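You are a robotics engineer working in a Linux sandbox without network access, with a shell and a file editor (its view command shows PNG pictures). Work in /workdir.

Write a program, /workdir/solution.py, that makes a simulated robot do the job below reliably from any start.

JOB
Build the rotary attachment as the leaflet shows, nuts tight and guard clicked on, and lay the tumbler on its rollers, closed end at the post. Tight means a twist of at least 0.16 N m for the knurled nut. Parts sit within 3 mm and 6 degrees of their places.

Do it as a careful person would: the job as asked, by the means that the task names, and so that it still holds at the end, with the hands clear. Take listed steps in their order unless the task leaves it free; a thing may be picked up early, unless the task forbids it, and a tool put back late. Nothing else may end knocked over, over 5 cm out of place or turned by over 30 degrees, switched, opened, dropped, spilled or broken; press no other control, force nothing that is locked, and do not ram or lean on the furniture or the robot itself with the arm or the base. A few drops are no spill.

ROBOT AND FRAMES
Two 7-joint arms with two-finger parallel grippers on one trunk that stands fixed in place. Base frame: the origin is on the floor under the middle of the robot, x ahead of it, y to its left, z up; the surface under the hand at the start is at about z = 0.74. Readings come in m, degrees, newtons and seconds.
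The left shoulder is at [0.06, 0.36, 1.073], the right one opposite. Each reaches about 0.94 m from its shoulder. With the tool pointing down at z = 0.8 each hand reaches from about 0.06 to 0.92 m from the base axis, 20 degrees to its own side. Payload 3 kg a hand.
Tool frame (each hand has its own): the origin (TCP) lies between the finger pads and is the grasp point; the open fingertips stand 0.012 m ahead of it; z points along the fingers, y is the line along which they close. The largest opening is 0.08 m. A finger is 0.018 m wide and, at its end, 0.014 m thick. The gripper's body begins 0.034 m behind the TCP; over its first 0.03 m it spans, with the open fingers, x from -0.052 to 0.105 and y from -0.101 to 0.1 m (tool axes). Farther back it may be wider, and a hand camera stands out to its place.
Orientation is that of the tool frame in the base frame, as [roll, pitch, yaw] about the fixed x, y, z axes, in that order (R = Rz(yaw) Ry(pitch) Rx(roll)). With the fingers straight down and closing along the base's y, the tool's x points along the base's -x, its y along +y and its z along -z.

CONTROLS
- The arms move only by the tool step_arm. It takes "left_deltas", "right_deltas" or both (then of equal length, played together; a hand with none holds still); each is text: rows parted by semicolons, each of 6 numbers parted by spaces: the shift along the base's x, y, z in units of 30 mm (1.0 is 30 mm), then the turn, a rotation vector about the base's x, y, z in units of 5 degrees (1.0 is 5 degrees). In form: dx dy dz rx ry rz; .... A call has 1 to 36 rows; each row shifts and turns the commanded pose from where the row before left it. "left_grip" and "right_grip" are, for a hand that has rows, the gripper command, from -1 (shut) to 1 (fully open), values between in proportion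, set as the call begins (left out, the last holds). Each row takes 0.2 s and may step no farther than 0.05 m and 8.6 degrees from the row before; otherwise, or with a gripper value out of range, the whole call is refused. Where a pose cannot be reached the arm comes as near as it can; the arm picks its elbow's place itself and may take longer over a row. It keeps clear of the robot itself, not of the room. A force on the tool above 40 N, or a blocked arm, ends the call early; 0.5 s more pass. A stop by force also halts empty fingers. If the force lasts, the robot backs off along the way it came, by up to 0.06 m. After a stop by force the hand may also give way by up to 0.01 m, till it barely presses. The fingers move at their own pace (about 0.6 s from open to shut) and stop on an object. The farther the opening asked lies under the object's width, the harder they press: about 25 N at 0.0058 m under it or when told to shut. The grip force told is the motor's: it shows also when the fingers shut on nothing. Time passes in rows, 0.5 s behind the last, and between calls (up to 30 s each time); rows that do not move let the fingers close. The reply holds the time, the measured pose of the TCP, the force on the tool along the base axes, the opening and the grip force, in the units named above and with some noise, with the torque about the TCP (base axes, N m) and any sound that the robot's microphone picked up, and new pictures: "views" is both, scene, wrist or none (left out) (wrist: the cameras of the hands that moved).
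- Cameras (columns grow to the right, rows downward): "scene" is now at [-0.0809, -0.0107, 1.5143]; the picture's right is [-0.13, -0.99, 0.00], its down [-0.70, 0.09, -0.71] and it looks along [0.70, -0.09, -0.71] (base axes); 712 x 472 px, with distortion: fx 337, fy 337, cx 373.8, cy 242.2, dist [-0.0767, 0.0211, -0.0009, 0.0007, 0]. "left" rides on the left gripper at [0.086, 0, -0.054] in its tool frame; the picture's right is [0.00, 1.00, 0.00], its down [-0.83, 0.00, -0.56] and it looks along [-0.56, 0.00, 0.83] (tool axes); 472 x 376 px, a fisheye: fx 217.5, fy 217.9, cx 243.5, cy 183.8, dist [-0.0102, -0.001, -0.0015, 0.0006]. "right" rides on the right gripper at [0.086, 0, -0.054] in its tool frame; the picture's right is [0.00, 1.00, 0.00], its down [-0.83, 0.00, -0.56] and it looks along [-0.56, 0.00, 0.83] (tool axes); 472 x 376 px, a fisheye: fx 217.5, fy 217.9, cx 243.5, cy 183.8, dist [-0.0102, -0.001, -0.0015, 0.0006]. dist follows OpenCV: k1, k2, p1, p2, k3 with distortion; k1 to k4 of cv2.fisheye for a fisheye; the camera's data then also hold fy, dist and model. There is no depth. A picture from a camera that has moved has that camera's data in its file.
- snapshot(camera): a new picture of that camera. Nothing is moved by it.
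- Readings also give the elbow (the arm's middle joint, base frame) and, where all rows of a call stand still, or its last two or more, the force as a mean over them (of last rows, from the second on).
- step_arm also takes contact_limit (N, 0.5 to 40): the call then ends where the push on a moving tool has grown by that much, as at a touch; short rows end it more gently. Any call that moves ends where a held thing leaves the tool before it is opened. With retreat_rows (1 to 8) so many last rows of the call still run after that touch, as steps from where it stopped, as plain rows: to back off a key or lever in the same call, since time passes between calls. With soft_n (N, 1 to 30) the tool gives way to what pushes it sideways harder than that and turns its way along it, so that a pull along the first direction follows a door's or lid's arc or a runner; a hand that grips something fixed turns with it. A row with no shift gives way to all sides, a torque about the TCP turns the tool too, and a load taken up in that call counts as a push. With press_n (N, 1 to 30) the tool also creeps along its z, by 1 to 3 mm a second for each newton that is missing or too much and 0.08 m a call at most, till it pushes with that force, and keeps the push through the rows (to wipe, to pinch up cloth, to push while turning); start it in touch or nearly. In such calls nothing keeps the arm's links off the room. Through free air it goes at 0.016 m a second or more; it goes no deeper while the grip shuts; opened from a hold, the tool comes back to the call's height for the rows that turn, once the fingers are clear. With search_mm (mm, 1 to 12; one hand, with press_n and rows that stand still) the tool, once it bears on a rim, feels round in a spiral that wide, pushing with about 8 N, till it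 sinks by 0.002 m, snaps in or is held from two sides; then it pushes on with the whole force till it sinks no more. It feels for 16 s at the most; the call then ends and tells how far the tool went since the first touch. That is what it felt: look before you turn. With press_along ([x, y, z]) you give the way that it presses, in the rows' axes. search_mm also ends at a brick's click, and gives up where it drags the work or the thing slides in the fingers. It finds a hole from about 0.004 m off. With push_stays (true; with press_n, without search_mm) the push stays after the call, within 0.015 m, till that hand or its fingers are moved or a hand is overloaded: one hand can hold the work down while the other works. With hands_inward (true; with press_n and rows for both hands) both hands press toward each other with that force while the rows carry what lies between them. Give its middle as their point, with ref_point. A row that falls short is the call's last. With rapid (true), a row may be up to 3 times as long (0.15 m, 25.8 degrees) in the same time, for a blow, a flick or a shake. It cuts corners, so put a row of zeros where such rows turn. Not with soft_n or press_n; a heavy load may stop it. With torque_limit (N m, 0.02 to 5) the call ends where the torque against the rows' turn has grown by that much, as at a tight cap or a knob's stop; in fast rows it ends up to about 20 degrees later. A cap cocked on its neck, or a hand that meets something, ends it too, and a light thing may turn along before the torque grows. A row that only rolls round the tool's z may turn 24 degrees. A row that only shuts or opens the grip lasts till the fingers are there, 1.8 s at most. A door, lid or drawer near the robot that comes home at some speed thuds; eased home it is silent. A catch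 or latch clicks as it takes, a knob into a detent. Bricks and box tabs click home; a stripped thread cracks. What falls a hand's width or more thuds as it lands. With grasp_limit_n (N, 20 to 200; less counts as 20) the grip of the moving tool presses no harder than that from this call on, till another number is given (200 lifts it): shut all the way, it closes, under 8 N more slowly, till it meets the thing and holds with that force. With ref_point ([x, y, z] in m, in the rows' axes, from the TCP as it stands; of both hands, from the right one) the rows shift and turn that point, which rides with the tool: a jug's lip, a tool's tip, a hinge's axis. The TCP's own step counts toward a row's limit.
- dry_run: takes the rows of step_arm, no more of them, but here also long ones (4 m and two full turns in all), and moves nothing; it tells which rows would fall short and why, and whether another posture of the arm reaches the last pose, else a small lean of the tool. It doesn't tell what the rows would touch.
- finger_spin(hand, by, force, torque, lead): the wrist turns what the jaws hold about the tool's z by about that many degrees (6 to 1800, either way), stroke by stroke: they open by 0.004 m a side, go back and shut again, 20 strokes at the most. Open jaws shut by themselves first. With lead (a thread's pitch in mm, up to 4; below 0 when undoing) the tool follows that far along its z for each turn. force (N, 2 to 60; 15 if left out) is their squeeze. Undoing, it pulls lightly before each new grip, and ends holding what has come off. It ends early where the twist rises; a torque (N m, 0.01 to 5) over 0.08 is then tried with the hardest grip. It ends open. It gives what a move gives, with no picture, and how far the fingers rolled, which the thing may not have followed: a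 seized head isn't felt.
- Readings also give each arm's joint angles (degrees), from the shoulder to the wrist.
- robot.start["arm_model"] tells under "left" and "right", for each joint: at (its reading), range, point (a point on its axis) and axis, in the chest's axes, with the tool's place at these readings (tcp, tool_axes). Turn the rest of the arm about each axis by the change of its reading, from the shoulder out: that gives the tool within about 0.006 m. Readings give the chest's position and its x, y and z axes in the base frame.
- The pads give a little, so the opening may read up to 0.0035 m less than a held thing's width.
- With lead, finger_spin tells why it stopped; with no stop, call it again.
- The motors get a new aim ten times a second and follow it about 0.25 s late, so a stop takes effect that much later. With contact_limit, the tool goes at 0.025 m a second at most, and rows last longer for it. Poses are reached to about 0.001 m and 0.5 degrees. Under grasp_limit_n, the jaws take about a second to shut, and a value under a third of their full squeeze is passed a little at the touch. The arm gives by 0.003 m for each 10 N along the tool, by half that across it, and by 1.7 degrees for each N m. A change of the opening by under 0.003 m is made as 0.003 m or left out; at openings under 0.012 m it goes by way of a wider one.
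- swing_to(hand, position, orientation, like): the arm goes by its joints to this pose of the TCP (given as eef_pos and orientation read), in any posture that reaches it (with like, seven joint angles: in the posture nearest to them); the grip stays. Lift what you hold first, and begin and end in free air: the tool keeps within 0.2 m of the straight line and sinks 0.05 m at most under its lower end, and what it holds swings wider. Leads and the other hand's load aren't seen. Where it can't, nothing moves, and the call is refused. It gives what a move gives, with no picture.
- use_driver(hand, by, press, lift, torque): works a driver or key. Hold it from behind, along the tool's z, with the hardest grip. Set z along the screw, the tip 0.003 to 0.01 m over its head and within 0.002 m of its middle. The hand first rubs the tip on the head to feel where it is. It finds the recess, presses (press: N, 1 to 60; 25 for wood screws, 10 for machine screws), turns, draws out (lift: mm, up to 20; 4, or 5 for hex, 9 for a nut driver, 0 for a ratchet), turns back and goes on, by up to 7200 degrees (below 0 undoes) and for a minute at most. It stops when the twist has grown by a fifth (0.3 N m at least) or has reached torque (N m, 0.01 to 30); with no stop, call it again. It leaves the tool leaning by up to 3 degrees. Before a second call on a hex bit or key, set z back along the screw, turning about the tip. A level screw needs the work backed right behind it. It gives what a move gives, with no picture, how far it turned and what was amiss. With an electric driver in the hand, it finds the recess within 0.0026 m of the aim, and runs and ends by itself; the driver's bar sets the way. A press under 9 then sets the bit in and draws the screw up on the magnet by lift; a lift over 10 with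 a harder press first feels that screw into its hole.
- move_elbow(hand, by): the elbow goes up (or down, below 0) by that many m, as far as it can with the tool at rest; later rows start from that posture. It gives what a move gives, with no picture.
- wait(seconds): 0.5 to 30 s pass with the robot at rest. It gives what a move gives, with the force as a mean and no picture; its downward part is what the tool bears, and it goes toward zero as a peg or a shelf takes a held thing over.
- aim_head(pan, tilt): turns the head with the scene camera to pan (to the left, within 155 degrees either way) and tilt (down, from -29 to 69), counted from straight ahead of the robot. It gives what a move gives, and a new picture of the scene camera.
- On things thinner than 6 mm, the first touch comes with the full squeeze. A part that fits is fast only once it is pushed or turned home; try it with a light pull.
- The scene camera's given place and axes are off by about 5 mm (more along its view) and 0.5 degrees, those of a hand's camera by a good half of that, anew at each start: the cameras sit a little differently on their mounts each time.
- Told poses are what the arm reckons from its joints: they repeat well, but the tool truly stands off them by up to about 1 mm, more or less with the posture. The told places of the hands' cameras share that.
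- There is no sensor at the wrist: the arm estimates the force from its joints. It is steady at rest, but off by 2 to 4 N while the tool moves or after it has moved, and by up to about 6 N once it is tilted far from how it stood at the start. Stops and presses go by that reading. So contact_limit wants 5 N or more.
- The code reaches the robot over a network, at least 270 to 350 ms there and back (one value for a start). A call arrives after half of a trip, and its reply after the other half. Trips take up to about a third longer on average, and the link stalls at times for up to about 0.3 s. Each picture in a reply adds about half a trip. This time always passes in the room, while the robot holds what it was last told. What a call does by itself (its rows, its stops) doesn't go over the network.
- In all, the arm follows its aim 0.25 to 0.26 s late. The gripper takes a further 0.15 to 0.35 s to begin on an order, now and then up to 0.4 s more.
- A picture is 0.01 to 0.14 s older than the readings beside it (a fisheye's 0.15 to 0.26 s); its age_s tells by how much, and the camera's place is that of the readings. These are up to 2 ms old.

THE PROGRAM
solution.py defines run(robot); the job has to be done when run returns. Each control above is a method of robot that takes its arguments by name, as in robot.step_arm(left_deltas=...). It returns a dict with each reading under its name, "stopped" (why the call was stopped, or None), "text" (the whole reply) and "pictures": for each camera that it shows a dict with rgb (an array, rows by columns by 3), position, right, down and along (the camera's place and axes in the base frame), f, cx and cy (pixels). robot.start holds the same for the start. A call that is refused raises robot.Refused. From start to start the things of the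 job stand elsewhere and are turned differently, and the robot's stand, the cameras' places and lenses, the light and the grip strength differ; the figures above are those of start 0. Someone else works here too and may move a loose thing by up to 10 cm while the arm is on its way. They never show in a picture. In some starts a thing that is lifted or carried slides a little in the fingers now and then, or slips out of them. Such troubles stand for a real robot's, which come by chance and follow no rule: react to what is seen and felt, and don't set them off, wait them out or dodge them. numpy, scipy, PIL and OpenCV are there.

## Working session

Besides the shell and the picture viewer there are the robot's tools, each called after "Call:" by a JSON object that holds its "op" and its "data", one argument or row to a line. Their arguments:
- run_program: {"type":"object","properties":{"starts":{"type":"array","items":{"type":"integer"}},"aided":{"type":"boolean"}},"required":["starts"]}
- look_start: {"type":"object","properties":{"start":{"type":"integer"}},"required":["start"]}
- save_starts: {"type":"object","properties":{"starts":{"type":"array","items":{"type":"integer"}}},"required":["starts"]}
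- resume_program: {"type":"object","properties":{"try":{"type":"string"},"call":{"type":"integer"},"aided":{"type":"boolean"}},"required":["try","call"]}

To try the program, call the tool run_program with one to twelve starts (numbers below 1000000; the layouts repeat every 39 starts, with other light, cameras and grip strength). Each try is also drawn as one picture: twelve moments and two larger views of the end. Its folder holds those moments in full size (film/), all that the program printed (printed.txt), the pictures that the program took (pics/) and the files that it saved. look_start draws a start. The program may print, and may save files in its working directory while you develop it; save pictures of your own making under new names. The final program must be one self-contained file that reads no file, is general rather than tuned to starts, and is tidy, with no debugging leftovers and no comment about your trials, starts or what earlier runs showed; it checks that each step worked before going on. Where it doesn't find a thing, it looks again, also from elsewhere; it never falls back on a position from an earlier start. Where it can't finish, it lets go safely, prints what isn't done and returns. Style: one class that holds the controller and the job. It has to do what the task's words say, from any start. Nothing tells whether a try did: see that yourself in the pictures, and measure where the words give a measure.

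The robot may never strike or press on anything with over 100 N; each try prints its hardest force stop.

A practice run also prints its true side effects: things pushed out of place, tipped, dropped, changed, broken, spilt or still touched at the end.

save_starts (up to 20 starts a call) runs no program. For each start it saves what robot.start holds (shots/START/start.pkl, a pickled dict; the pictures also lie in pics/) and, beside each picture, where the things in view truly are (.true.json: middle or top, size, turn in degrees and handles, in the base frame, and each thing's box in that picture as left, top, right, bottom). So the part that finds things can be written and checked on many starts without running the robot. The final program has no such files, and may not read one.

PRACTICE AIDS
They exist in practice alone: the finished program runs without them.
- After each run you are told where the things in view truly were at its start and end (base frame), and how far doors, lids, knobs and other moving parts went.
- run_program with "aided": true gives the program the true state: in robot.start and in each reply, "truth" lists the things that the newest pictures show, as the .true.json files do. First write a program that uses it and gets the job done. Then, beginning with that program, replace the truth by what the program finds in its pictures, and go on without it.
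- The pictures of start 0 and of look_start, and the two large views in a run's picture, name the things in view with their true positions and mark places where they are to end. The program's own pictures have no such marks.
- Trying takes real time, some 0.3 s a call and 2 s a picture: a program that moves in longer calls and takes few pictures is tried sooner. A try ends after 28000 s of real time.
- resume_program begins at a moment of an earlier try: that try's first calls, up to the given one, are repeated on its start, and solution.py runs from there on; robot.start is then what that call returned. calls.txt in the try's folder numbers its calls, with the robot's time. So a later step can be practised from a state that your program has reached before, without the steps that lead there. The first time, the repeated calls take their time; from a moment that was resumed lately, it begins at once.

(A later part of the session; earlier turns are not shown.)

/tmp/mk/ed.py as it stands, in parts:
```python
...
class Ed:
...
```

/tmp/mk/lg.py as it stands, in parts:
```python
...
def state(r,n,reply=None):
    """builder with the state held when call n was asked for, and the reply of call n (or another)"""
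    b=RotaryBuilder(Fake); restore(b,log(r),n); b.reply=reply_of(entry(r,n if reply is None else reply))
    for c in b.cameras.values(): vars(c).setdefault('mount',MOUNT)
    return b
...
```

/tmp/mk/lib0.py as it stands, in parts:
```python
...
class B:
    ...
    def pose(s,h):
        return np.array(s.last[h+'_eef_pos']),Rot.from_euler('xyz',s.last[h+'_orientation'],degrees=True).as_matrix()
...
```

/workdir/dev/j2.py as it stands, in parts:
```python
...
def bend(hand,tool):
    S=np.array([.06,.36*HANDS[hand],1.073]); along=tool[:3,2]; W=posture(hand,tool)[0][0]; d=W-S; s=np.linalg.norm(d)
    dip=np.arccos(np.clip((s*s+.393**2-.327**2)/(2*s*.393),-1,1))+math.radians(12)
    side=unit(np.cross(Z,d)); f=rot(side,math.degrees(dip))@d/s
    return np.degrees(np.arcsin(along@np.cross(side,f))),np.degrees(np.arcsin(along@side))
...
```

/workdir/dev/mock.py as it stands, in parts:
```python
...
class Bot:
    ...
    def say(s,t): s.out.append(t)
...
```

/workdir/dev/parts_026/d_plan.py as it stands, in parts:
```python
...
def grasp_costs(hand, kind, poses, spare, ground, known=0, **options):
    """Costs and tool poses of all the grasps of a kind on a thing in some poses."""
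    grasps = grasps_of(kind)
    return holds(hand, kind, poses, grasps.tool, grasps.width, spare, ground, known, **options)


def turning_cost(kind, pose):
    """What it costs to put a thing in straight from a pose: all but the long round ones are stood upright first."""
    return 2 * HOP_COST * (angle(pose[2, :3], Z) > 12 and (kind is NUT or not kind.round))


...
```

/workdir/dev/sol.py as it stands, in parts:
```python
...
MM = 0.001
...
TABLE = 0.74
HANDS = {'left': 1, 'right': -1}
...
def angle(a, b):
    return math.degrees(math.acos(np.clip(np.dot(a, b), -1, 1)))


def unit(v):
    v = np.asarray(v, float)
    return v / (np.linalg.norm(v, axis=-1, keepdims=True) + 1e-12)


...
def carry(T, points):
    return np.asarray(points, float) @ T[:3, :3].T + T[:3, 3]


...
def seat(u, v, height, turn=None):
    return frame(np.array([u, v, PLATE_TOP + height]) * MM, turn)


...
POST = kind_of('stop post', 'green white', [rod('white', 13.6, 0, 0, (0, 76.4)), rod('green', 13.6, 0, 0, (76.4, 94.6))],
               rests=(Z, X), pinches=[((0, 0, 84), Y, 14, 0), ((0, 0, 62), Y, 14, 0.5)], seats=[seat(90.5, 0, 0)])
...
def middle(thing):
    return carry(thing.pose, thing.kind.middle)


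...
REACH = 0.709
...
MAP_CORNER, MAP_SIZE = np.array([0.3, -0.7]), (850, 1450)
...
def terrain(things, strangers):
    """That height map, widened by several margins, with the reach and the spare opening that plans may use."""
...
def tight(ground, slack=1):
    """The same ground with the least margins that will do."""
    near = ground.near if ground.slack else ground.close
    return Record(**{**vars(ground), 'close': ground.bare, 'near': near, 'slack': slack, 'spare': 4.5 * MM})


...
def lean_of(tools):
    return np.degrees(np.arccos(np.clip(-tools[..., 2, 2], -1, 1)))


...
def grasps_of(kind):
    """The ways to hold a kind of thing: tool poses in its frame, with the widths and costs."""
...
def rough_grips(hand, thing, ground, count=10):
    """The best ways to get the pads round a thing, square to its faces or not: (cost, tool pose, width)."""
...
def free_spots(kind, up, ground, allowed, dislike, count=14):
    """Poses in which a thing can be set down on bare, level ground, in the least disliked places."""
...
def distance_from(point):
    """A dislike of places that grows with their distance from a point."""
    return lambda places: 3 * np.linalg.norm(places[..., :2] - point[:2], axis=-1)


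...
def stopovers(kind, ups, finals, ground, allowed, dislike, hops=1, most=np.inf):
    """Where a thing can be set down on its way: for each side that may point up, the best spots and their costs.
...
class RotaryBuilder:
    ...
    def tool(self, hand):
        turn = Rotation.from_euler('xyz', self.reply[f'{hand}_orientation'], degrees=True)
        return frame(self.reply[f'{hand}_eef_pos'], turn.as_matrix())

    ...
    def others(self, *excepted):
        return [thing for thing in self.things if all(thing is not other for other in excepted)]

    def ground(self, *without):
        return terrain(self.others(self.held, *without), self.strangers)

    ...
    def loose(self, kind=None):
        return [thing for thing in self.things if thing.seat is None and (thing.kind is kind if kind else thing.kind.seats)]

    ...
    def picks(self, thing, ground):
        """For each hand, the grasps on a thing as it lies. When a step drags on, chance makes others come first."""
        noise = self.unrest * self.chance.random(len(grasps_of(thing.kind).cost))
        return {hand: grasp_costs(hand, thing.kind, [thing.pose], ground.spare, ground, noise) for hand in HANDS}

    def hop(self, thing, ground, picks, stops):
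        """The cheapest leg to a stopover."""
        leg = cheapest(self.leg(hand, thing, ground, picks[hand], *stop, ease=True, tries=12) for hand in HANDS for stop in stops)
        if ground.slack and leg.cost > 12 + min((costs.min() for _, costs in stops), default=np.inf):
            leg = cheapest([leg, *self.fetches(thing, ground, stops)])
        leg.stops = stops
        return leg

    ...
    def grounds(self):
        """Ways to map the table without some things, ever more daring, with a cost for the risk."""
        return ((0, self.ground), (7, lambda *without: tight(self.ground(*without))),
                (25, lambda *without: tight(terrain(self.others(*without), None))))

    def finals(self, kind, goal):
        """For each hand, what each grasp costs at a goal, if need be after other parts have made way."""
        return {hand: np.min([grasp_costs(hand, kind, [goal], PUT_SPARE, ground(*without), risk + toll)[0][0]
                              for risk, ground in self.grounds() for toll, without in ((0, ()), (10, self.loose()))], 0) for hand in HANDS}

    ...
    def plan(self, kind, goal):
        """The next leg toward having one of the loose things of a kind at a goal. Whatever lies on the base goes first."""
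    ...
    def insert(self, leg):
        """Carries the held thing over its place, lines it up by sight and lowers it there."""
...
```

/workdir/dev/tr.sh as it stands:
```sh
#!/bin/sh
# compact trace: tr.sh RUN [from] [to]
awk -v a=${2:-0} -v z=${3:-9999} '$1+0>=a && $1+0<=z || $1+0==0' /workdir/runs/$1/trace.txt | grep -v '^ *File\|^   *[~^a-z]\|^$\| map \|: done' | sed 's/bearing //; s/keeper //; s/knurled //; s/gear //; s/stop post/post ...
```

```bash
cd /workdir/dev; cat off.py | head -80; cat mock.py; cat mk.py; cat j2.py
```

```text
import sys,json,glob,os,time,re; sys.path.insert(0,'/workdir/dev')
from sol import *
from m2 import tile
from truth import truth
np.set_printoptions(precision=2,suppress=True,linewidth=200)
MOUNT=frame((0.086,0,-0.054),np.array([[0,1,0],[-0.8267,0,-0.5626],[-0.5626,0,0.8267]]).T)
def cams(): return {h:Record(error=np.eye(4),mount=MOUNT) for h in HANDS}
def picture(path):
    c=json.load(open(path.replace('.png','.json'))); c['rgb']=cv2.imread(path)[:,:,::-1]; return c
def load(path,C,opening=0.08):
    c=picture(path); v=view_of(c,C.setdefault(path.split('_')[-1][:-4],Record(error=np.eye(4),mount=MOUNT)),camera_of(c,np.eye(4)).mount@inverse(MOUNT),opening); v.rgb=c['rgb']; v.name=os.path.basename(path); return v
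def draw(v,things,scale=2,crop=None,hand=False,others=None):
    im=cv2.resize((255*(v.rgb[:,:,::-1]/255)**0.8).astype(np.uint8),None,fx=scale,fy=scale,interpolation=cv2.INTER_CUBIC)
    pts=[]
    for t in things:
        e=outline(v,t,things if others is None else others)
        if e is None: continue
        pts.append(e.pixels)
        for p in (e.pixels+0.5)*scale-0.5: cv2.circle(im,(int(round(p[0])),int(round(p[1]))),1 if scale>3 else 0,(0,255,0),-1)
    if hand:
        m=cv2.resize(open_field(v),None,fx=scale,fy=scale); im[cv2.Canny((m*255).astype(np.uint8),50,100)>0]=(0,0,255)
    if crop is not None and pts:
        P=np.vstack(pts[:1]); lo=np.maximum((P.min(0)-crop)*scale,0).astype(int); hi=((P.max(0)+crop)*scale).astype(int); im=im[lo[1]:hi[1],lo[0]:hi[0]]
    im=im[::-1,::-1].copy(); cv2.putText(im,v.name,(3,12),0,0.4,(0,255,255),1); return im
NAMES={'rotary base':BASE,'bearing block':BLOCK,'stepper motor':MOTOR,'drive roller':ROLLER,'keeper bar':BAR,'knurled nut':NUT,'gear guard':GUARD,'stop post':POST,'steel tumbler':TUMBLER}
def true_things(i):
    out=[]
    for t in truth(i%39):
        k=NAMES.get(t['name'])
        if k is None: continue
        R=rot(Z,t['yaw'])
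        if k is ROLLER: R=LYING
        elif t['tilt']: R=R@rot(X,t['tilt'])
        out.append(Record(kind=k,pose=frame(np.array(t['centre'])-R@k.middle+[0,0,0.0005*(k in(BLOCK,NUT))+0.002*(k is BASE)],R),tilt=t['tilt']))
    return out
def say(t):
    R=t.pose[:3,:3]; return '%-13s %s yaw %6.1f tilt %5.1f q %.2f n %d'%(t.kind.name,np.round(middle(t)*1000,1),math.degrees(math.atan2(R[1,0],R[0,0])),angle(R[:,2],Z),getattr(t,'quality',-1),getattr(t,'support',-1))
class Fake: start={'clock':0,'left_eef_pos':[.6,.25,1.],'right_eef_pos':[.6,-.25,1.],'left_orientation':[180,0,180],'right_orientation':[180,0,180]}
# kinematic mock with vision stubs:  mock.py DROPS layout...   (DROPS = number of drops injected per run)
from u4 import *
import sol,traceback
sol.carve=lambda *a: np.full(MAP_SIZE,TABLE,np.float32)
class Refused(Exception): pass
class Bot:
    Refused=Refused
    def __init__(s,i,drops,seed):
        b=scene(i); s.T=b.things; s.base=b.base; s.desk=b.desk; s.rng=np.random.default_rng(seed); s.n=0; s.clock=0; s.out=[]
        s.tool={'left':frame((.6,.2556,1.0),DOWN),'right':frame((.58,-.25,1.04),DOWN)}; s.w={h:.08 for h in HANDS}; s.held={h:None for h in HANDS}; s.start=s.reply()
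        s.drops=sorted(s.rng.choice(14,drops,replace=False)) if drops else []; s.grabs=0; s.when=None; s.hit=set()
    def reply(s,**k):
        r=dict(clock=s.clock,text='',stopped=None,pictures={},heard=None)
        for h in HANDS: r.update({h+'_eef_pos':s.tool[h][:3,3].copy(),h+'_orientation':Rotation.from_matrix(s.tool[h][:3,:3]).as_euler('xyz',degrees=True),h+'_width':s.w[h],h+'_joint angles':[0]*7,h+'_gripper_force':20. if s.held[h] else 0.})
        return {**r,**k}
    def say(s,t): s.out.append(t)
    def land(s,t,pose):
        O=[u for u in s.T if u is not t]; H=relief_of(O); P=carry(pose,t.kind.skin)
        t.pose=shifted(pose,(np.min([under(H,P+2*MM*d) for d in (X,-X,Y,-Y)],0)-P[:,2]).max()*Z)
    def drop(s,t,near):
        H=relief_of([u for u in s.T if u is not t])
        for k in range(500):
            up=t.kind.rests[s.rng.integers(len(t.kind.rests))]
            if t.kind is NUT and up is NUT.rests[1]: continue
            p=resting(t.kind,up,s.rng.uniform(0,360),np.r_[near[:2]+s.rng.normal(0,.02+k*.0003,2),0]); P=carry(p,t.kind.skin); h=under(H,P)
            low=P[:,2]<.001
            if under(s.desk,P).all() and (h-P[:,2]).max()<h[low].min()+.001 and h.max()<TABLE+.06: t.pose=shifted(p,h[low].max()*Z); break
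        s.say('DROP(%s up%s %s)'%(t.kind.name.split()[-1],np.round(up,1).tolist(),np.round(middle(t)*1000).astype(int).tolist()))
    def step_arm(s,**o):
        s.n+=1; h='left' if 'left_deltas' in o else 'right'; rows=np.array([[float(v) for v in r.split()] for r in o[h+'_deltas'].split(';')]); k=3 if o.get('rapid') else 1; extra={}
        assert set(o)<={h+'_deltas',h+'_grip','views','rapid','contact_limit','torque_limit'},o
        if len(rows)>36 or np.linalg.norm(rows[:,:3],axis=1).max()*.03>.05*k: raise Refused('shift')
        for r in rows:
            a=np.linalg.norm(r[3:])*5
            if a>8.6*k and not (a<24 and abs(unit(r[3:])@s.tool[h][:3,2])>.999): raise Refused('turn %.1f'%a)
        if h+'_grip' in o:
            w=(o[h+'_grip']+1)*.04; t=s.held[h]
            if t and w>s.w[h]+.001:
                s.held[h]=None
                if t.seat is None:
                    seat=[q for q in t.kind.seats if np.all(np.less(mismatch(t.kind,t.pose,s.base.pose@shifted(q,t.kind.entry*(t.kind is NUT))),(.003,5)))]
                    if seat: t.seat=seat[0]; t.turned=0
                    else: s.land(t,levelled(t.kind,t.pose) if not(t.kind is MOTOR and abs(t.pose[2,1])>.8) else t.pose)
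                s.w[h]=w
            elif t is None:
                for u in sorted(s.T,key=lambda u:np.linalg.norm(middle(u)-s.tool[h][:3,3])) if w<s.w[h] else ():
                    if u.kind.seats and np.linalg.norm(middle(u)-s.tool[h][:3,3])<.15:
                        P=carry(inverse(s.tool[h])@u.pose,skin(u.kind.shape,1.5*MM)); P=P[(abs(P[:,0])<.009)&(P[:,2]>-.006)&(P[:,2]<.012)&(abs(P[:,1])<s.w[h]/2)]
                        if len(P) and s.held[h] and abs(P[:,1]).max()>w/2+.001: s.say('PINCH(%s)'%u.kind.name)
                        elif len(P) and np.ptp(P[:,1])>w:
                            w=np.ptp(P[:,1]); s.held[h]=u; u.rel=shifted(inverse(s.tool[h])@u.pose,-(P[:,1].max()+P[:,1].min())/2*Y)
                            if u.seat is None:
                                s.grabs+=1
                                if s.grabs-1 in s.drops: s.when=s.n+1
                s.w[h]=w
        t=s.held[h]
        for r in rows:
            T=s.tool[h]; s.tool[h]=T=frame(T[:3,3]+r[:3]*.03,cv2.Rodrigues(np.radians(r[3:]*5))[0]@T[:3,:3]); s.clock+=.2
            _,st,roll=posture(h,T)
            if (st>.716 or abs(roll+45)>162) and ('reach',s.n) not in s.hit: s.hit.add(('reach',s.n)); s.say('REACH(%d %s %.3f %.0f)'%(s.n,s.where(),st,roll))
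            if t and t.seat is None: t.pose=T@t.rel
            elif t:
                t.turned-=r[5]*5; t.pose=shifted(s.base.pose@t.seat,max(0,.006-t.turned/360*MM)*Z)
                if t.turned>2180 and 'torque_limit' in o: extra['stopped']='torque'; break
            P=carry(T,np.vstack(hand_points(round(s.w[h]/MM)))); Q=carry(t.pose,t.kind.skin) if t and t.seat is None and not s.where().endswith(('lower','put_away','insert')) else np.zeros((0,3))
            if P[:,2].min()<TABLE-.002 and ('table',s.n) not in s.hit: s.hit.add(('table',s.n)); s.say('HIT(%d table %s)'%(s.n,s.where()))
            for u in s.T:
                if u is not t and (id(u),s.n) not in s.hit and not(u.kind is GUARD and 'click' in s.where()) and 'drag' not in s.where():
                    for tag,W in (('hand',P),('load',Q)):
                        W=W[np.linalg.norm(W-middle(u),axis=1)<u.kind.radius]
                        if len(W) and (g:=gap(u.kind.shape,carry(inverse(u.pose),W)).min())<-.001 and not(tag=='load' and u.kind in(BASE,TRAY,CRADLE) and g>-.004): s.hit.add((id(u),s.n)); s.say('HIT(%d %s %s %.0f %s)'%(s.n,tag,u.kind.name.split()[-1],g/MM,s.where()))
            if 'click' in s.where() and o.get('contact_limit') and P[:,2].min()<TABLE+.068: extra.update(heard='snap',stopped='touch'); break
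        if t and s.when and s.n>=s.when:
            s.when=None; s.held[h]=None; s.w[h]=0; s.drop(t,T[:3,3] if s.rng.random()<.5 else middle(t)*.5+.5*s.base.pose[:3,3])
        s.clock+=.9
        return s.reply(**extra)
    def where(s): return '>'.join([f.name for f in traceback.extract_stack() if f.name in vars(RotaryBuilder) and f.name not in('play','move','grip','home_in')][-2:])
def near(kind,pose,to): return min(pose@(kind.turns if not kind.round else np.array([frame(turn=rot(Z,a)) for a in range(360)])),key=lambda p:np.abs(p-to).sum())
class Mock(RotaryBuilder):
    def view(s,hand): return Record(tool=s.tool(hand))
    def note(s,t):
        if isinstance(t,Exception) or not str(t).endswith(': done'): s.robot.say('*%s*'%t)
        if isinstance(t,ValueError): traceback.print_exc()
    def true(s,thing,within=.015):
        C=[u for u in s.robot.T if u.kind is thing.kind and mismatch(u.kind,u.pose,thing.pose)[0]<within]
        return min(C,key=lambda u:mismatch(u.kind,u.pose,thing.pose)[0]) if C else None
    def find_base(s,views): s.base=thing_of(BASE,s.robot.base.pose); s.things=[s.base]; return True
    def map_table(s,views): s.things+=[thing_of(u.kind,u.pose) for u in s.robot.T if u.kind is not BASE]; s.desk=s.table_top=s.robot.desk; s.fill_in(views)
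    def recognise(s,thing,views):
        if u:=s.true(thing): thing.pose,thing.quality=near(u.kind,u.pose,thing.pose),.8
        return bool(u)
    def seek(s,kind,views,wanted,area=None,thorough=False): return [thing_of(kind,u.pose) for u in s.robot.T if u.kind is kind and not any(t.kind is kind and mismatch(kind,t.pose,u.pose)[0]<.008 for t in s.things)][:wanted]
    def sight_base(s,views,search=True):
        for t in s.seated(): t.pose=s.base.pose@t.seat
        return True
    def sight_held(s,view):
        t=s.held; u=s.robot.held[s.working]; t.pose=near(u.kind,u.pose,t.pose); t.in_hand=t.taken=inverse(view.tool)@t.pose
    def sits(s,thing,seat,views,within):
        thing.pose=s.base.pose@seat; return bool((u:=s.true(thing,within)) and u.seat is not None)
    def tow(s,t):
        t0=time.process_time(); w=super().tow(t); u=s.true(t)
        s.robot.say('TOW(%s %.0fs)'%('%s%d %s'%(w.hand[0],lean(w.tool),np.round(w.shift[:2]*1000)) if np.isfinite(w.cost) else 'none',time.process_time()-t0))
        if np.isfinite(w.cost): s.robot.land(u,shifted(u.pose,w.shift))
        return w
    def stroke(s,nut,g): s.last=super().stroke(nut,g); return s.last
    def twist(s,st,*a,**k):
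        if st is not getattr(s,'told',None): s.told=st; s.robot.say('[%s%d %d z%.0f]'%(st.hand[0].upper(),lean(st.tools[0]),st.sweep,st.grip[2,3]*1000))
        return super().twist(st,*a,**k)
    def take(s,leg):
        s.robot.say('%s%s%s%d/%d(%.0f)'%(leg.thing.kind.name.split()[-1][:2],'~' if leg.rough else '>' if leg.stops else '',leg.hand[0].upper(),*map(lean,leg.tools[:2]),leg.cost)); return super().take(leg)
def trial(i,drops,seed=0):
    t0=time.process_time(); r=Bot(i,drops,seed+1000*i); b=Mock(r)
    try: b.work()
    except Exception: r.say(traceback.format_exc())
    print('L%d d%d s%d cpu%.0f calls%d t%.0f'%(i,drops,seed,time.process_time()-t0,r.n,r.clock),' '.join(r.out).replace('*The attachment is built and the tumbler lies on its rollers.*','OK'),flush=True); return b
if __name__=='__main__':
    for a in sys.argv[2:]: trial(int(a)%39,int(sys.argv[1]),int(a)//39)
import sys,re
for l in open(sys.argv[1]) if len(sys.argv)<3 else [l for f in sys.argv[1:] for l in open(f)]:
    x=re.findall(r'(?:HIT|REACH|PINCH|TOW)\([^)]*\)',l); n=re.findall(r'\*([^*]*)\*',l); ok=l.strip().endswith('OK')
    if x or not ok: print(' '.join(l.split()[:6]),'OK' if ok else 'FAIL %s'%re.findall(r'DROP\([^)]*\)',l)[-1:],' '.join(x)[:230],list(dict.fromkeys(v[:40] for v in n if 'slipped' not in v))[:2] if not ok else '')
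    else: print(l.split()[0],'ok',end='; ')
from lg import *
from fk import fk
rows=pickle.load(open('/tmp/joints.pkl','rb'))
m=entry('026_start182',0)['reply']['arm_model']
# forearm axis against the shoulder-wrist line as a function of the stretch
out=[]
for r in rows:
    J,T=fk(m[r[2]],r[4]); S=np.array([.06,.36*HANDS[r[2]],1.073]); W=J[5][0]; f=-J[4][1]
    out.append((np.linalg.norm(W-S),angle(f,W-S)))
out=np.array(out)
for s in np.arange(.3,.73,.04):
    k=abs(out[:,0]-s)<.005; print('%.2f %.1f'%(s,out[k,1].mean()) if k.any() else '',end=' | ')
print()
def bend(hand,tool):
    S=np.array([.06,.36*HANDS[hand],1.073]); along=tool[:3,2]; W=posture(hand,tool)[0][0]; d=W-S; s=np.linalg.norm(d)
    dip=np.arccos(np.clip((s*s+.393**2-.327**2)/(2*s*.393),-1,1))+math.radians(12)
    side=unit(np.cross(Z,d)); f=rot(side,math.degrees(dip))@d/s
    return np.degrees(np.arcsin(along@np.cross(side,f))),np.degrees(np.arcsin(along@side))
if __name__=='__main__':
    E=[]
    for r in rows:
        a,b=bend(r[2],r[3]); j5,j6=r[4][4:6]
        E.append((a,b,j5,j6,lean_of(r[3]),r[4][2]))
    E=np.array(E); k=(abs(E[:,2])<15)&(abs(E[:,5])<10)
    print('in-plane model - j6',np.percentile(E[k,0]-E[k,3],[1,10,50,90,99]).round(1))
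    for lo in range(-50,40,10):
        k=(E[:,0]>=lo)&(E[:,0]<lo+10); print(lo,k.sum(),'flipped',(abs(E[k,2])>100).sum(),'j6<0',(E[k,3]<0).sum(),'lateral',np.percentile(abs(E[k,1]),[10,50,90]).round() if k.any() else '')
    seen=set()
    for r,e in zip(rows,E):
        if e[0]<8 and r[5].endswith(('take>grip','lower>move','put_away>move')) and (r[0],r[5],round(e[0])) not in seen:
            seen.add((r[0],r[5],round(e[0]))); print(r[0][-3:],r[1],r[2][0],np.round(r[3][:3,3]*1e3).astype(int),'lean %.0f bend %.0f %.0f'%(e[4],e[0],e[1]),np.round(r[4]).astype(int),r[5][-9:])
```

```bash
cd /workdir/dev; cat u4.py | head -50; ls -t *.txt /tmp/*.txt 2>/dev/null | head; cat lg.py | head -60
```

```text
# planner on true layouts
from off import *
def scene(i):
    b=RotaryBuilder(Fake); T=true_things(i)
    for t in T: t.seat=None
    b.base=[t for t in T if t.kind is BASE][0]; b.base.pose[2,3]=TABLE
    post=[t for t in T if t.kind is POST][0].pose[:3,3]
    T.append(Record(kind=TRAY,pose=frame((post[0],post[1]+.105,TABLE)),seat=None))
    T.append(Record(kind=LEAFLET,pose=frame((post[0]+.25,post[1]+.055,TABLE)),seat=None))
    for r in [t for t in T if t.kind is ROLLER]: T.append(Record(kind=CRADLE,pose=frame((*r.pose[:2,3],TABLE)),seat=None))
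    for t in T: t.sure=True
    b.things=T; b.strangers=np.full(MAP_SIZE,TABLE,np.float32); b.table_top=np.zeros(MAP_SIZE,bool)
    b.table_top[int((post[0]-.09-MAP_CORNER[0])/MM):int((post[0]+.4-MAP_CORNER[0])/MM),int((post[1]-.29-MAP_CORNER[1])/MM):int((post[1]+.42-MAP_CORNER[1])/MM)]=True; b.desk=b.table_top
    return b
def lean(t): return angle(t[:3,2],-Z)
def simulate(i,verbose=False):
    b=scene(i); out=[]; t0=time.time(); legs=[]
    def do(leg):
        a,c=leg.tools[:2]; k=leg.thing.kind
        out.append('%s%s%s%d/%d(%.0f)'%(k.name.split()[-1][:2],'' if (not leg.stops) else '>',leg.hand[0].upper(),lean(a),lean(c),leg.cost)); legs.append((leg.hand,a,c,k.name))
        b.working=leg.hand; leg.thing.pose=leg.target
        if verbose and not (not leg.stops): print(say(leg.thing))
    for kind in ORDER:
        for s in sorted(kind.seats,key=lambda s:(s[0,3]>0,-(b.base.pose@s)[0,3])):
            for n in range(4):
                try: leg=b.plan(kind,b.base.pose@shifted(s,kind.entry*(kind is NUT)))
                except RuntimeError as e: out.append('!!'+kind.name); break
                do(leg)
                if (not leg.stops):
                    nut=leg.thing; nut.seat=s; nut.pose=b.base.pose@s
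                    for m in range(3*(kind is NUT)):
                        try: st=b.clear_plan(lambda g: b.stroke(nut,g(nut)),NUT)
                        except RuntimeError: out.append('!!arc'); break
                        if st.thing is nut:
                            out.append('[%s%d %d]'%(st.hand[0].upper(),lean(st.tools[0]),10*len(st.tools)-10)); legs.append((st.hand,st.tools[0],st.tools[-1],'arc')); break
                        do(st)
                    break
            else: out.append('!!loop')
    print(i,'%.0fs'%(time.time()-t0),' '.join(out),flush=True); return legs
if __name__=='__main__':
    import pickle
    for i in map(int,sys.argv[1:]): pickle.dump(simulate(i),open('legs%d.pkl'%i,'wb'))
/tmp/mk1.txt
/tmp/v22.txt
/tmp/mk2.txt
/tmp/y5.txt
/tmp/y30.txt
/tmp/mock_a.txt
o2.txt
o1.txt
/tmp/n.txt
from off import *

def folder(r): return r if r.startswith('/') else '/workdir/runs/'+r
_L={}
def log(r):
    if r not in _L: _L[r]=read_log(folder(r))
    return _L[r]
def entry(r,n): return [e for e in log(r) if e['n']==n][0]
def state(r,n,reply=None):
    """builder with the state held when call n was asked for, and the reply of call n (or another)"""
    b=RotaryBuilder(Fake); restore(b,log(r),n); b.reply=reply_of(entry(r,n if reply is None else reply))
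    for c in b.cameras.values(): vars(c).setdefault('mount',MOUNT)
    return b
def truths(rep):
    T=rep.get('truth') or []; return T['things'] if isinstance(T,dict) else T
def show(r,a,z):
    for e in log(r):
        if a<=e['n']<=z:
            k=e['kw']; p=e['reply']; h='left' if 'left_deltas' in k or k.get('camera')=='left' else 'right'
            rows=k.get(h+'_deltas','').split(';'); o={x:(round(y,2) if isinstance(y,float) else y) for x,y in k.items() if 'deltas' not in x}
            d=np.sum([[float(v) for v in w.split()] for w in rows if w]or[[0]*6],0)*np.array([30,30,30,5,5,5])
            print(e['n'],'%.1f'%p['clock'],h[0],'>'.join(e['stack'].split('>')[-3:]),len(rows),np.round(d,1),o,'->',np.round(np.array(p[h+'_eef_pos'])*1000,1),'F',p[h+'_contact_force'],'w%.1f'%(p[h+'_width']*1000),(p.get('stopped') or '')[:70],p.get('sound') or '')
def pics(r,ns,scale=2,crop=None,cols=3,kinds=None):
    ims=[]
    for n in ns:
        b=state(r,n+1 if n+1<=log(r)[-1]['n'] else n,n)
        for h in b.reply['pictures']:
            if h not in HANDS: continue
            v=b.view(h); v.rgb=b.reply['pictures'][h]['rgb']; v.name='%d %s'%(n,h)
            ts=sorted(b.things,key=lambda t:(t is not b.held, np.linalg.norm(middle(t)-v.tool[:3,3])))
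            ims.append(draw(v,ts,scale,crop))
    tile(ims,cols=cols)
if __name__=='__main__':
    if sys.argv[2]=='p': pics(sys.argv[1],[int(v) for v in sys.argv[3].split(',')],*map(eval,sys.argv[4:]))
    else: show(sys.argv[1],int(sys.argv[2]),int(sys.argv[3]))
```

```bash
cd /workdir; cat parts/a_geom.py | sed -n 1,120p
```

```text
"""Builds the rotary attachment in the leaflet's order and lays the tumbler on its rollers.

Every part has a model made of boxes and rods. The hand cameras find the parts by colour and fit the
models to the edges in the pictures; the same models give a height map against which grasps, paths
and hand-overs are planned. Each part is looked at before it is taken, in the hand above its pins,
and again when it is seated.
"""
import contextlib
import itertools
import math
from functools import lru_cache
from types import SimpleNamespace as Record

import cv2
import numpy as np
from scipy import ndimage
from scipy.spatial.transform import Rotation

MM = 0.001
X, Y, Z = np.eye(3)
TABLE = 0.74
HANDS = {'left': 1, 'right': -1}


# ---------------------------------------------------------------------------------------- geometry

def frame(at=(0, 0, 0), turn=None):
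    """A rigid transform from a position and a rotation matrix."""
    T = np.eye(4)
    T[:3, 3] = at
    if turn is not None:
        T[:3, :3] = turn
    return T


def rot(axis, degrees):
    """The rotation matrix for a turn about a unit axis."""
    return cv2.Rodrigues(np.asarray(axis, float) * math.radians(degrees))[0]


def rotvec(turn):
    return Rotation.from_matrix(turn).as_rotvec()


def swing(start, end):
    """The smallest rotation that takes one unit vector to another."""
    axis = np.cross(start, end)
    if np.linalg.norm(axis) < 1e-9:
        axis = np.cross(start, np.roll(start, 1) + [0.1, 0.2, 0.3])
    return rot(unit(axis), angle(start, end))


def angle(a, b):
    return math.degrees(math.acos(np.clip(np.dot(a, b), -1, 1)))


def unit(v):
    v = np.asarray(v, float)
    return v / (np.linalg.norm(v, axis=-1, keepdims=True) + 1e-12)


def inverse(T):
    return frame(-T[:3, :3].T @ T[:3, 3], T[:3, :3].T)


def carry(T, points):
    return np.asarray(points, float) @ T[:3, :3].T + T[:3, 3]


def shifted(T, shift):
    return frame(T[:3, 3] + shift, T[:3, :3])


def turned(T, turn, pivot):
    """A pose rotated about a point."""
    return frame(pivot + turn @ (T[:3, 3] - pivot), turn @ T[:3, :3])


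def box(stuff, x, y, z):
    """A box from its bounds in millimetres."""
    bounds = np.sort(np.array([x, y, z], float)) * MM
    return Record(stuff=stuff, round=False, pose=frame(bounds.mean(1)), half=(bounds[:, 1] - bounds[:, 0]) / 2)


def rod(stuff, diameter, x, y, z):
    """A cylinder in millimetres; of x, y and z the one along its axis is a (low, high) pair."""
    axis = [np.ndim(v) for v in (x, y, z)].index(1)
    low, high = (x, y, z)[axis]
    turn = np.roll(np.eye(3), axis + 1, axis=0)
    return Record(stuff=stuff, round=True, pose=frame([np.mean(v) * MM for v in (x, y, z)], turn),
                  half=np.array([diameter, diameter, high - low]) * MM / 2)


def moved(solid, T):
    return Record(stuff=solid.stuff, round=solid.round, pose=T @ solid.pose, half=solid.half)


def gather(placed):
    """Packs (shape, pose) pairs into arrays of solids in the base frame."""
    rows = [(i, solid, pose @ solid.pose) for i, (shape, pose) in enumerate(placed) for solid in shape]
    poses = np.array([r[2] for r in rows])
    return Record(owner=np.array([r[0] for r in rows]), stuff=np.array([r[1].stuff for r in rows]),
                  round=np.array([r[1].round for r in rows]), half=np.array([r[1].half for r in rows]),
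                  R=poses[:, :3, :3], at=poses[:, :3, 3])


def cast(solids, origin, rays):
    """The first solid on each ray (-1 for none), the distance to it and its normal there."""
    o = np.einsum('mji,mj->mi', solids.R, origin - solids.at)
    reach = np.linalg.norm(solids.half, axis=1)[:, None]
    ahead = (solids.at - origin) @ rays.T
    m, n = np.nonzero((ahead > -reach) & (((solids.at - origin) ** 2).sum(1)[:, None] - ahead ** 2 < reach ** 2))
    o, h, is_round = o[m], solids.half[m], solids.round[m]
    d = np.einsum('kji,kj->ki', solids.R[m], rays[n])
    d[np.abs(d) < 1e-9] = 1e-9
    enter, leave = (-np.sign(d) * h - o) / d, (np.sign(d) * h - o) / d
    a, b = (d[:, :2] ** 2).sum(1), (d[:, :2] * o[:, :2]).sum(1)
    root = np.sqrt(np.maximum(b * b - a * ((o[:, :2] ** 2).sum(1) - h[:, 0] ** 2), 0))
    enter[is_round, :2] = ((-b - root) / a)[is_round, None]
    leave[is_round, :2] = ((-b + root) / a)[is_round, None]
```

```bash
cd /workdir; ./build.sh; cd dev; export OMP_NUM_THREADS=1; (nohup python mock.py 0 $(seq 0 38) > /tmp/mock_old.txt 2>&1 &); sleep 5
cat > /tmp/e1.py <<'E'
import sys; sys.path.insert(0,'/workdir/dev')
from ed import Ed
with Ed('parts/b_parts.py') as R:
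    R("""               rests=(Z, X), pinches=[((0, 0, 84), Y, 14, 0), ((0, 0, 62), Y, 14, 0.5)], seats=[seat(90.5, 0, 0)])""",
      """               rests=(Z, X), pinches=[((0, 0, z), Y, 14, cost) for z, cost in ((84, 0), (62, 0.5), (40, 3), (24, 4), (10, 5))],
               seats=[seat(90.5, 0, 0)])""")
with Ed('parts/d_plan.py') as R:
    R('''def posture(hand, tools):
    """For tool poses: the centres of the wrist and of the plate beside it, the wrist's distance from the shoulder and its roll."""
    shoulder = np.array([0.06, 0.36 * HANDS[hand], 1.073])
''','''def shoulder_of(hand):
    return np.array([0.06, 0.36 * HANDS[hand], 1.073])


def posture(hand, tools):
    """For tool poses: the centres of the wrist and of the plate beside it, the wrist's reach and its roll."""
    shoulder = shoulder_of(hand)
''')
    R('''def blend(hand''','''def bend_of(hand, tools, wrists):
    """How far the hand is bent down from the line of the forearm in each tool pose, with the elbow up."""
    line = wrists - shoulder_of(hand)
    stretch = np.linalg.norm(line, axis=-1, keepdims=True)
    dip = np.arccos(np.clip((stretch ** 2 + FOREARM ** 2 - UPPER_ARM ** 2) / (2 * stretch * FOREARM), -1, 1)) + math.radians(12)
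    below = np.cos(dip) * np.cross(unit(np.cross(Z, line)), unit(line)) - np.sin(dip) * unit(line)
    return np.degrees(np.arcsin(np.clip((tools[..., :3, 2] * below).sum(-1), -1, 1)))


def blend(hand''')
    R('''REACH = 0.709
''','''UPPER_ARM, FOREARM, REACH = 0.327, 0.393, 0.709
''')
    R('''        heading = math.degrees(math.atan2(pose[1, 3] - 0.36 * HANDS[hand], pose[0, 3] - 0.06))
''','''        heading = math.degrees(math.atan2(*(pose[:3, 3] - shoulder_of(hand))[1::-1]))
''')
    R('''    for rows in np.array_split(np.nonzero(able)[0]''','''    cost += (np.maximum(-10 - bend_of(hand, tools, wrist[:, 0]), 0) / 9) ** 2
    for rows in np.array_split(np.nonzero(able)[0]''')
E
python /tmp/e1.py; cd ..; ./build.sh; cd dev; cat > /tmp/t1.py <<'E'
import sys; sys.path.insert(0,'/workdir/dev')
from j2 import *
import sol
err=[]
for r in rows[::20]:
    T=r[3][None]; err.append(bend_of(r[2],T,posture(r[2],T)[0][:,0])[0]-bend(r[2],r[3])[0])
print(np.abs(err).max())
b=state('026_start181',348)
for t in b.loose(): print(say(t))
t0=time.time(); b.setbacks=0; b.unrest=0
leg=b.plan(POST,b.base.pose@POST.seats[0]); print(leg.cost,time.time()-t0)
if np.isfinite(leg.cost): print(leg.hand,leg.rough,leg.ground.slack,carry(leg.grip,[0,0,0])*1e3,lean_of(np.array(leg.tools)),leg.thing.kind.name,leg.target)
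print(len(grasps_of(POST).cost))
E
python /tmp/t1.py
```

```text
 | 0.34 81.4 | 0.38 85.6 | 0.42 79.8 | 0.46 77.4 | 0.50 79.0 | 0.54 79.7 | 0.58 84.9 | 0.62 83.1 | 0.66 79.7 | 0.70 80.4 | 
6.517097972391639e-10
tumbler       [913.1 295.8 797.2] yaw    0.1 tilt   2.5 q 0.68 n 328
stop post     [ 798.3 -182.   757.1] yaw  -10.2 tilt 102.8 q 0.75 n 246
inf 19.758143663406372
539
```

```bash
cd /workdir/dev; sh tr.sh 026_start181 300 400 | cut -c1-170 | head -50; cat > /tmp/t2.py <<'E'
import sys; sys.path.insert(0,'/workdir/dev')
from lg import *
b=state('026_start181',348)
t=b.loose(POST)[0]
g=tight(terrain(b.others(t),None))
c=(middle(t)[:2]-MAP_CORNER)/MM; i,j=c.astype(int)
H=b.ground().bare[i-130:i+130,j-130:j+130]
im=cv2.applyColorMap(np.clip((H-TABLE)/0.05*255,0,255).astype(np.uint8),cv2.COLORMAP_JET)[::-1,::-1]
cv2.imwrite('/workdir/dev/m.png',cv2.resize(im,None,fx=3,fy=3,interpolation=0))
for risk,ground in b.grounds():
    P=b.picks(t,ground(t))
    print(risk,{h:np.isfinite(P[h][0]).sum() for h in P},{h:len(rough_grips(h,t,ground(t))) for h in P})
E
python /tmp/t2.py
```

```text
 302 846.5 base(True moved [0.7 0.6] 0.10) base q0.58 [791 109 778] err [1. 0.2 1.6] yaw -87.9/-88.0 t 0.0/0
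 305 849.2 STOP stopped in row 2 (right hand): the torque grew by the amount asked; the commanded pose is now the measured one
 307 853.2 base(True moved [-0.4 -0.4] 0.17) base q0.61 [791 109 777] err [0.6 -0.2 1.4] yaw -87.7/-88.0 t 0.0/0
 309 857.0 base(True moved [0.5 -0.3] 0.16) base q0.58 [791 109 777] err [1. -0.5 0.9] yaw -87.9/-88.0 t 0.0/0
 309 857.0 sits(True off 0.4) nut q0.62 [796 -10 805] err [0.5 -0.8 -0.9] yaw 32.1/-155.0 t 1.1/0
 309 857.0 take guard left final cost 1.8 leans [0, 0] tight 0
 311 867.9 see1(True moved 1.6 0) guard q0.91 [623 -63 767] err [-0.1 -0.4 -0. ] yaw 18.7/19.0 t 0.0/0
 315 878.4 held(slid [0.3 -0.1 0. ] 0.0) guard q0.86 [788 189 848] err [-0. -0.4 -0.4] yaw 92.0/92.0 t 0.0/0
 315 878.4 base(True moved [-0.7 -0.6] 0.23) base q0.71 [790 108 778] err [0.3 -1.1 2. ] yaw -87.7/-88.0 t 0.1/0
 316 880.2 held(slid [0. -0. 0.] 0.0) guard q0.87 [787 188 828] err [-0.9 0.2 0.1] yaw 92.0/92.0 t 0.0/0
 316 880.2 base(True moved [-0.6 0.1] 0.03) base q0.71 [790 108 778] err [-0.3 -1. 1.7] yaw -87.7/-88.0 t 0.1/0
 320 887.6 base(True moved [0.5 -0.2] 0.06) base q0.68 [790 108 778] err [0.2 -1.3 1.9] yaw -87.7/-88.0 t 0.1/0
 320 887.6 sits(True off 1.9) guard q0.91 [787 188 783] err [-0.5 0.2 0.8] yaw 92.4/92.0 t 0.3/0
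 326 901.7 base(True moved [0. 0.5] 0.10) base q0.73 [790 108 778] err [0.2 -0.7 1.8] yaw -87.8/-88.0 t 0.0/0
 326 901.7 sits(True off 0.2) guard q0.74 [787 188 781] err [0.2 0.1 -0.2] yaw 92.1/92.0 t 0.4/0
 326 901.7 take post right final cost 1.2 leans [15, 15] tight 0
 328 910.6 see1(True moved 0.5 0) post q0.74 [747 -172 791] err [0.8 0.5 -1.7] yaw 45.0/0.0 t 0.0/0
 332 916.1 STOP stopped in row 5 (right hand): the held thing left the tool; the commanded pose is now the measured one
 332 917.8 * the post slipped out of the fingers
 343 956.0 base(True moved [0.1 -0.5] 0.19) base q0.65 [790 108 778] err [0.3 -1.2 2.2] yaw -87.6/-88.0 t 0.0/0
 343 956.0 see8(True moved 5.2 3) tumbler q0.68 [913 296 797] err [-1.9 -1.2 1.2] yaw 0.1/30.0 t 2.5/0
 346 972.4 see2(True moved 0.7 1) post q0.75 [798 -182 757] err [-0.7 -1. 2.1] yaw -10.2/41.0 t 102.8/101
 348 1001.1 see2(True moved 0.5 1) post q0.74 [799 -182 757] err [-0.5 -0.5 2. ] yaw -10.5/41.0 t 102.7/101
 348 1001.1 tow post ('right', array([10., 0., 0.]), 0)
 356 1023.7 see2(True moved 7.9 4) post q0.79 [815 -186 754] err [-1. -0.2 1.2] yaw -10.8/63.0 t 99.1/98
 356 1023.7 * no hand had room for the post
 360 1036.3 see2(True moved 0.5 0) post q0.78 [815 -186 754] err [-1.3 0.1 0.9] yaw -10.8/63.0 t 98.7/98
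 362 1063.8 see2(True moved 0.5 0) post q0.78 [815 -186 754] err [-1.1 -0.2 1.2] yaw -10.8/63.0 t 99.1/98
 362 1063.8 tow post ('right', array([-25., -0., 0.]), 0)
 370 1085.1 see2(True moved 14.5 2) post q0.74 [803 -183 756] err [-0.7 -0.1 1. ] yaw -10.6/57.0 t 101.4/100
 370 1085.1 * no hand had room for the post
 374 1121.2 see2(True moved 0.4 0) post q0.75 [803 -183 756] err [-0.8 -0.3 1.3] yaw -10.6/57.0 t 101.8/100
 374 1121.2 tow post ('right', array([10., 0., 0.]), 0)
 382 1142.7 see2(True moved 2.7 3) post q0.78 [815 -183 754] err [-1.2 -0.8 1. ] yaw -10.3/65.0 t 98.9/98
 382 1142.7 * no hand had room for the post
 386 1179.6 see2(True moved 0.1 0) post q0.78 [815 -183 754] err [-1.2 -0.9 1. ] yaw -10.3/65.0 t 98.9/98
 386 1179.6 tow post ('right', array([-25., -0., 0.]), 0)
 394 1201.3 see2(True moved 8.5 5) post q0.71 [795 -184 757] err [-1.1 0.3 1.4] yaw -10.3/40.0 t 103.2/102
 394 1201.3 * no hand had room for the post
 398 1214.0 see2(True moved 0.5 0) post q0.74 [795 -184 758] err [-1.1 -0.2 1.6] yaw -10.3/40.0 t 103.4/102
 400 1245.0 see2(True moved 0.5 0) post q0.74 [795 -184 758] err [-0.6 0.1 1.6] yaw -10.4/40.0 t 103.4/102
 400 1245.0 tow post ('right', array([10., 0., 0.]), 0)
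0 {'left': np.int64(0), 'right': np.int64(73)} {'left': 0, 'right': 10}
7 {'left': np.int64(11), 'right': np.int64(83)} {'left': 10, 'right': 10}
25 {'left': np.int64(11), 'right': np.int64(83)} {'left': 10, 'right': 10}
```

View /workdir/dev/m.png

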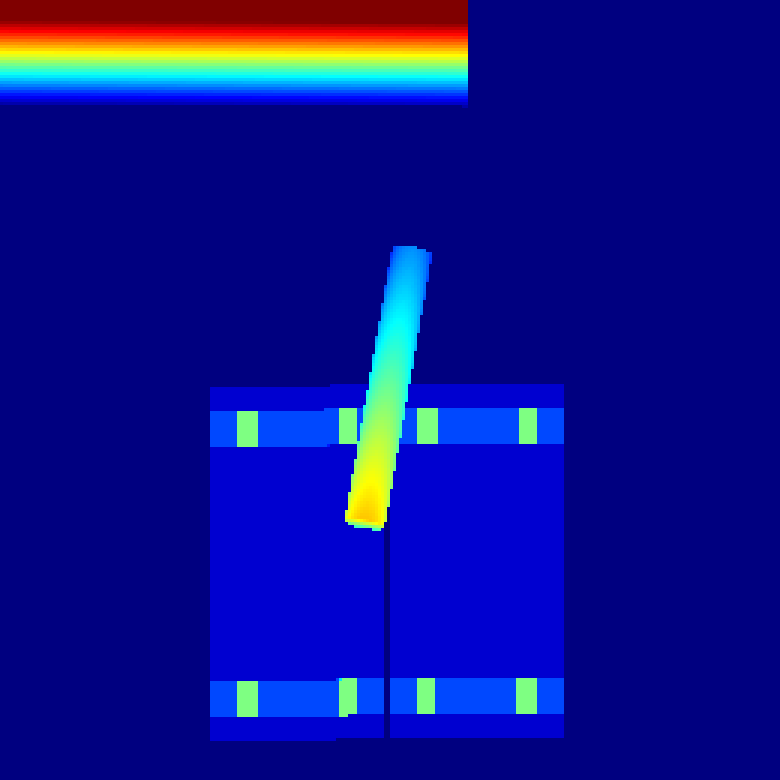

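```bash
cd /workdir/dev; cat > /tmp/t2.py <<'E'
import sys; sys.path.insert(0,'/workdir/dev')
from lg import *
b=state('026_start181',348)
t=b.loose(POST)[0]; goal=b.base.pose@POST.seats[0]
F=b.finals(POST,goal); print({h:np.sort(F[h])[:3] for h in F})
dis=distance_from(np.array([.68,0]))
for ups,hops in ((POST.rests[:1],1),(POST.rests,3)):
    S=stopovers(POST,ups,F,b.ground(),b.desk,dis,hops); print([(len(s),c[:3],s[0][:3,3]) for s,c in S])
    for risk,ground in b.grounds():
        g=ground(t); P=b.picks(t,g)
        l=b.hop(t,g,P,S); print(risk,l.cost)
P=b.picks(t,b.ground(t)); G=grasps_of(POST); k=np.isfinite(P['right'][0][0])
print([(round(T[2,3]*1e3),round(angle(T[:3,2],-Z)),round(c,1)) for T,c in zip(G.tool[k],P['right'][0][0][k])])
E
python /tmp/t2.py; cat /tmp/mock_old.txt | cut -c1-300
```

```text
{'left': array([0.25, 0.25, 0.25]), 'right': array([0.3 , 0.33, 0.36])}
[(14, array([4.28, 4.32, 4.33]), array([ 0.67, -0.02,  0.74]))]
0 inf
7 inf
25 inf
[(14, array([4.28, 4.32, 4.33]), array([ 0.67, -0.02,  0.74]))]
0 inf
7 inf
25 inf
[(80, 120, np.float64(0.6)), (82, 112, np.float64(1.8)), (81, 112, np.float64(0.8)), (82, 105, np.float64(2.1)), (82, 105, np.float64(2.2)), (80, 120, np.float64(0.6)), (58, 120, np.float64(2.0)), (61, 112, np.float64(2.1)), (60, 112, np.float64(0.5)), (59, 112, np.float64(0.6)), (61, 105, np.float64(1.7)), (60, 105, np.float64(0.6)), (60, 105, np.float64(0.8)), (61, 98, np.float64(2.2)), (61, 98, np.float64(2.3)), (61, 105, np.float64(3.7)), (60, 105, np.float64(1.7)), (60, 105, np.float64(1.5)), (61, 112, np.float64(2.4)), (60, 112, np.float64(0.5)), (59, 112, np.float64(0.6)), (60, 120, np.float64(1.3)), (59, 120, np.float64(1.9)), (58, 120, np.float64(1.0)), (57, 128, np.float64(2.5)), (8, 135, np.float64(3.7)), (6, 135, np.float64(3.2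)), (4, 135, np.float64(2.5)), (8, 128, np.float64(2.6)), (6, 128, np.float64(1.6)), (5, 128, np.float64(1.7)), (8, 120, np.float64(2.1)), (7, 120, np.float64(1.5)), (6, 120, np.float64(1.1)), (9, 112, np.float64(0.7)), (8, 112, np.float64(1.1)), (7, 112, np.float64(0.6)), (9, 105, np.float64(0.4)), (8, 105, np.float64(0.8)), (8, 105, np.float64(0.4)), (10, 98, np.float64(0.6)), (9, 98, np.float64(1.2)), (9, 98, np.float64(1.1)), (10, 90, np.float64(0.9)), (10, 90, np.float64(1.3)), (10, 90, np.float64(1.1)), (10, 82, np.float64(3.9)), (11, 82, np.float64(3.4)), (10, 82, np.float64(4.2)), (11, 82, np.float64(4.1)), (10, 90, np.float64(0.9)), (10, 90, np.float64(0.9)), (10, 90, np.float64(0.8)), (10, 98, np.float64(1.3)), (9, 98, np.float64(1.3)), (9, 98, np.float64(1.1)), (9, 105, np.float64(1.2)), (8, 105, np.float64(0.6)), (8, 105, np.float64(0.3)), (9, 112, np.float64(0.8)), (8, 112, np.float64(1.2)), (7, 112, np.float64(0.5)), (8, 120, np.float64(1.6)), (7, 120, np.float64(1.9)), (6, 120, np.float64(0.7)), (8, 128, np.float64(1.6)), (6, 128, np.float64(1.7)), (5, 128, np.float64(1.2)), (8, 135, np.float64(3.2)), (6, 135, np.float64(3.1)), (4, 135, np.float64(1.8)), (3, 142, np.float64(2.8)), (0, 142, np.float64(2.7))]
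L0 d0 s0 cpu32 calls294 t726 blL7/7(2) blL7/7(1) bl>L0/0(5) blR0/0(2) tu>R7/7(10) bl>L7/7(6) blR7/7(1) moL0/0(0) roR0/4(2) roR0/4(2) baR7/7(2) baR0/0(1) nuR7/7(1) [R0 270 z14] nu>R22/48(13) nuR0/0(1) [R0 270 z14] guR7/7(2) poR0/0(1) tuR67/24(8) OK
L1 d0 s0 cpu30 calls307 t745 blL0/0(1) blL7/7(1) tu>L22/22(11) blL15/15(3) tu>L15/15(12) bl>L7/7(6) blL7/7(1) moL0/0(2) roL15/15(2) roL23/22(6) baL0/0(3) baL15/15(2) nuL4/7(2) [L0 270 z14] nuL15/15(1) [L14 140 z17] guL7/7(2) poL7/7(0) tuL60/30(6) OK
```

```bash
cd /workdir/dev; cat > /tmp/e1.py <<'E'
import sys; sys.path.insert(0,'/workdir/dev')
from ed import Ed
with Ed('parts/d_plan.py') as R:
    R('''            for hand in HANDS:
                known = onward[hand] + grasps_of(kind).cost + (0 if hop else turning_cost(kind, side.spots[0]))
                side.rest = np.minimum(side.rest, grasp_costs(hand, kind, side.spots, ground.spare, ground, known, tries=12)[0].min(1))
''','''            extra = grasps_of(kind).cost + (0 if hop else turning_cost(kind, side.spots[0]))
            for risk, margins in ((0, ground), (TIGHT_COST, tight(ground))):
                for hand in HANDS if not risk or np.isinf(side.rest).all() else ():
                    costs = grasp_costs(hand, kind, side.spots, margins.spare, margins, onward[hand] + extra, tries=12)[0]
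                    side.rest = np.minimum(side.rest, risk + costs.min(1))
''')
    R('''HOP_COST = 3.5
''','''HOP_COST, TIGHT_COST = 3.5, 7
''')
with Ed('parts/e_job.py') as R:
    R("(7, lambda *without: tight(self.ground","(TIGHT_COST, lambda *without: tight(self.ground")
E
python /tmp/e1.py; cd ..; ./build.sh; cd dev; cat > /tmp/t2.py <<'E'
import sys; sys.path.insert(0,'/workdir/dev')
from lg import *
for n in (348,362,374,386):
    b=state('026_start181',n); t0=time.process_time(); b.setbacks=0; b.unrest=0
    leg=b.plan(POST,b.base.pose@POST.seats[0]); print(leg.cost,time.process_time()-t0)
    if np.isfinite(leg.cost): print(leg.hand,leg.rough,leg.ground.slack,carry(leg.grip,[0,0,0])*1e3,lean_of(np.array(leg.tools)),leg.thing.kind.name,leg.target[:3,2:].T)
E
python /tmp/t2.py
```

```text
inf 25.952727665999998
inf 26.988076986999996
inf 25.377499245000003
inf 24.816941346999997
```

```bash
cd /workdir/dev; cat > /tmp/t2.py <<'E'
import sys; sys.path.insert(0,'/workdir/dev')
from lg import *
b=state('026_start181',348)
t=b.loose(POST)[0]; goal=b.base.pose@POST.seats[0]
F=b.finals(POST,goal)
G=grasps_of(POST)
dis=distance_from(np.array([.68,0]))
sp=free_spots(POST,X,b.ground(),b.desk,dis); print(len(sp))
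for g in (b.ground(),tight(b.ground())):
  for h in HANDS:
    for tries in (12,None):
        c=grasp_costs(h,POST,np.array(sp[:24]),g.spare,g,F[h]+G.cost,tries=tries)[0]; print(g.slack,h,tries,c.min())
k=np.isfinite(F['right']); print(sorted(set((round(angle(T[:3,2],-Z))) for T in G.tool[k])))
g=tight(b.ground())
c=grasp_costs('right',POST,np.array(sp[:24]),g.spare,g)[0].min(0); k=np.isfinite(c); print(sorted(set((round(angle(T[:3,2],-Z))) for T in G.tool[k])))
E
python /tmp/t2.py
```

```text
58
0 left 12 inf
0 left None inf
0 right 12 inf
0 right None inf
1 left 12 7.602692634518952
1 left None 7.602692634518952
1 right 12 7.586463915414259
1 right None 7.586463915414259
[8, 15, 23, 30, 38, 45, 52, 60, 68]
[68, 75, 82, 90, 98, 105, 112]
```

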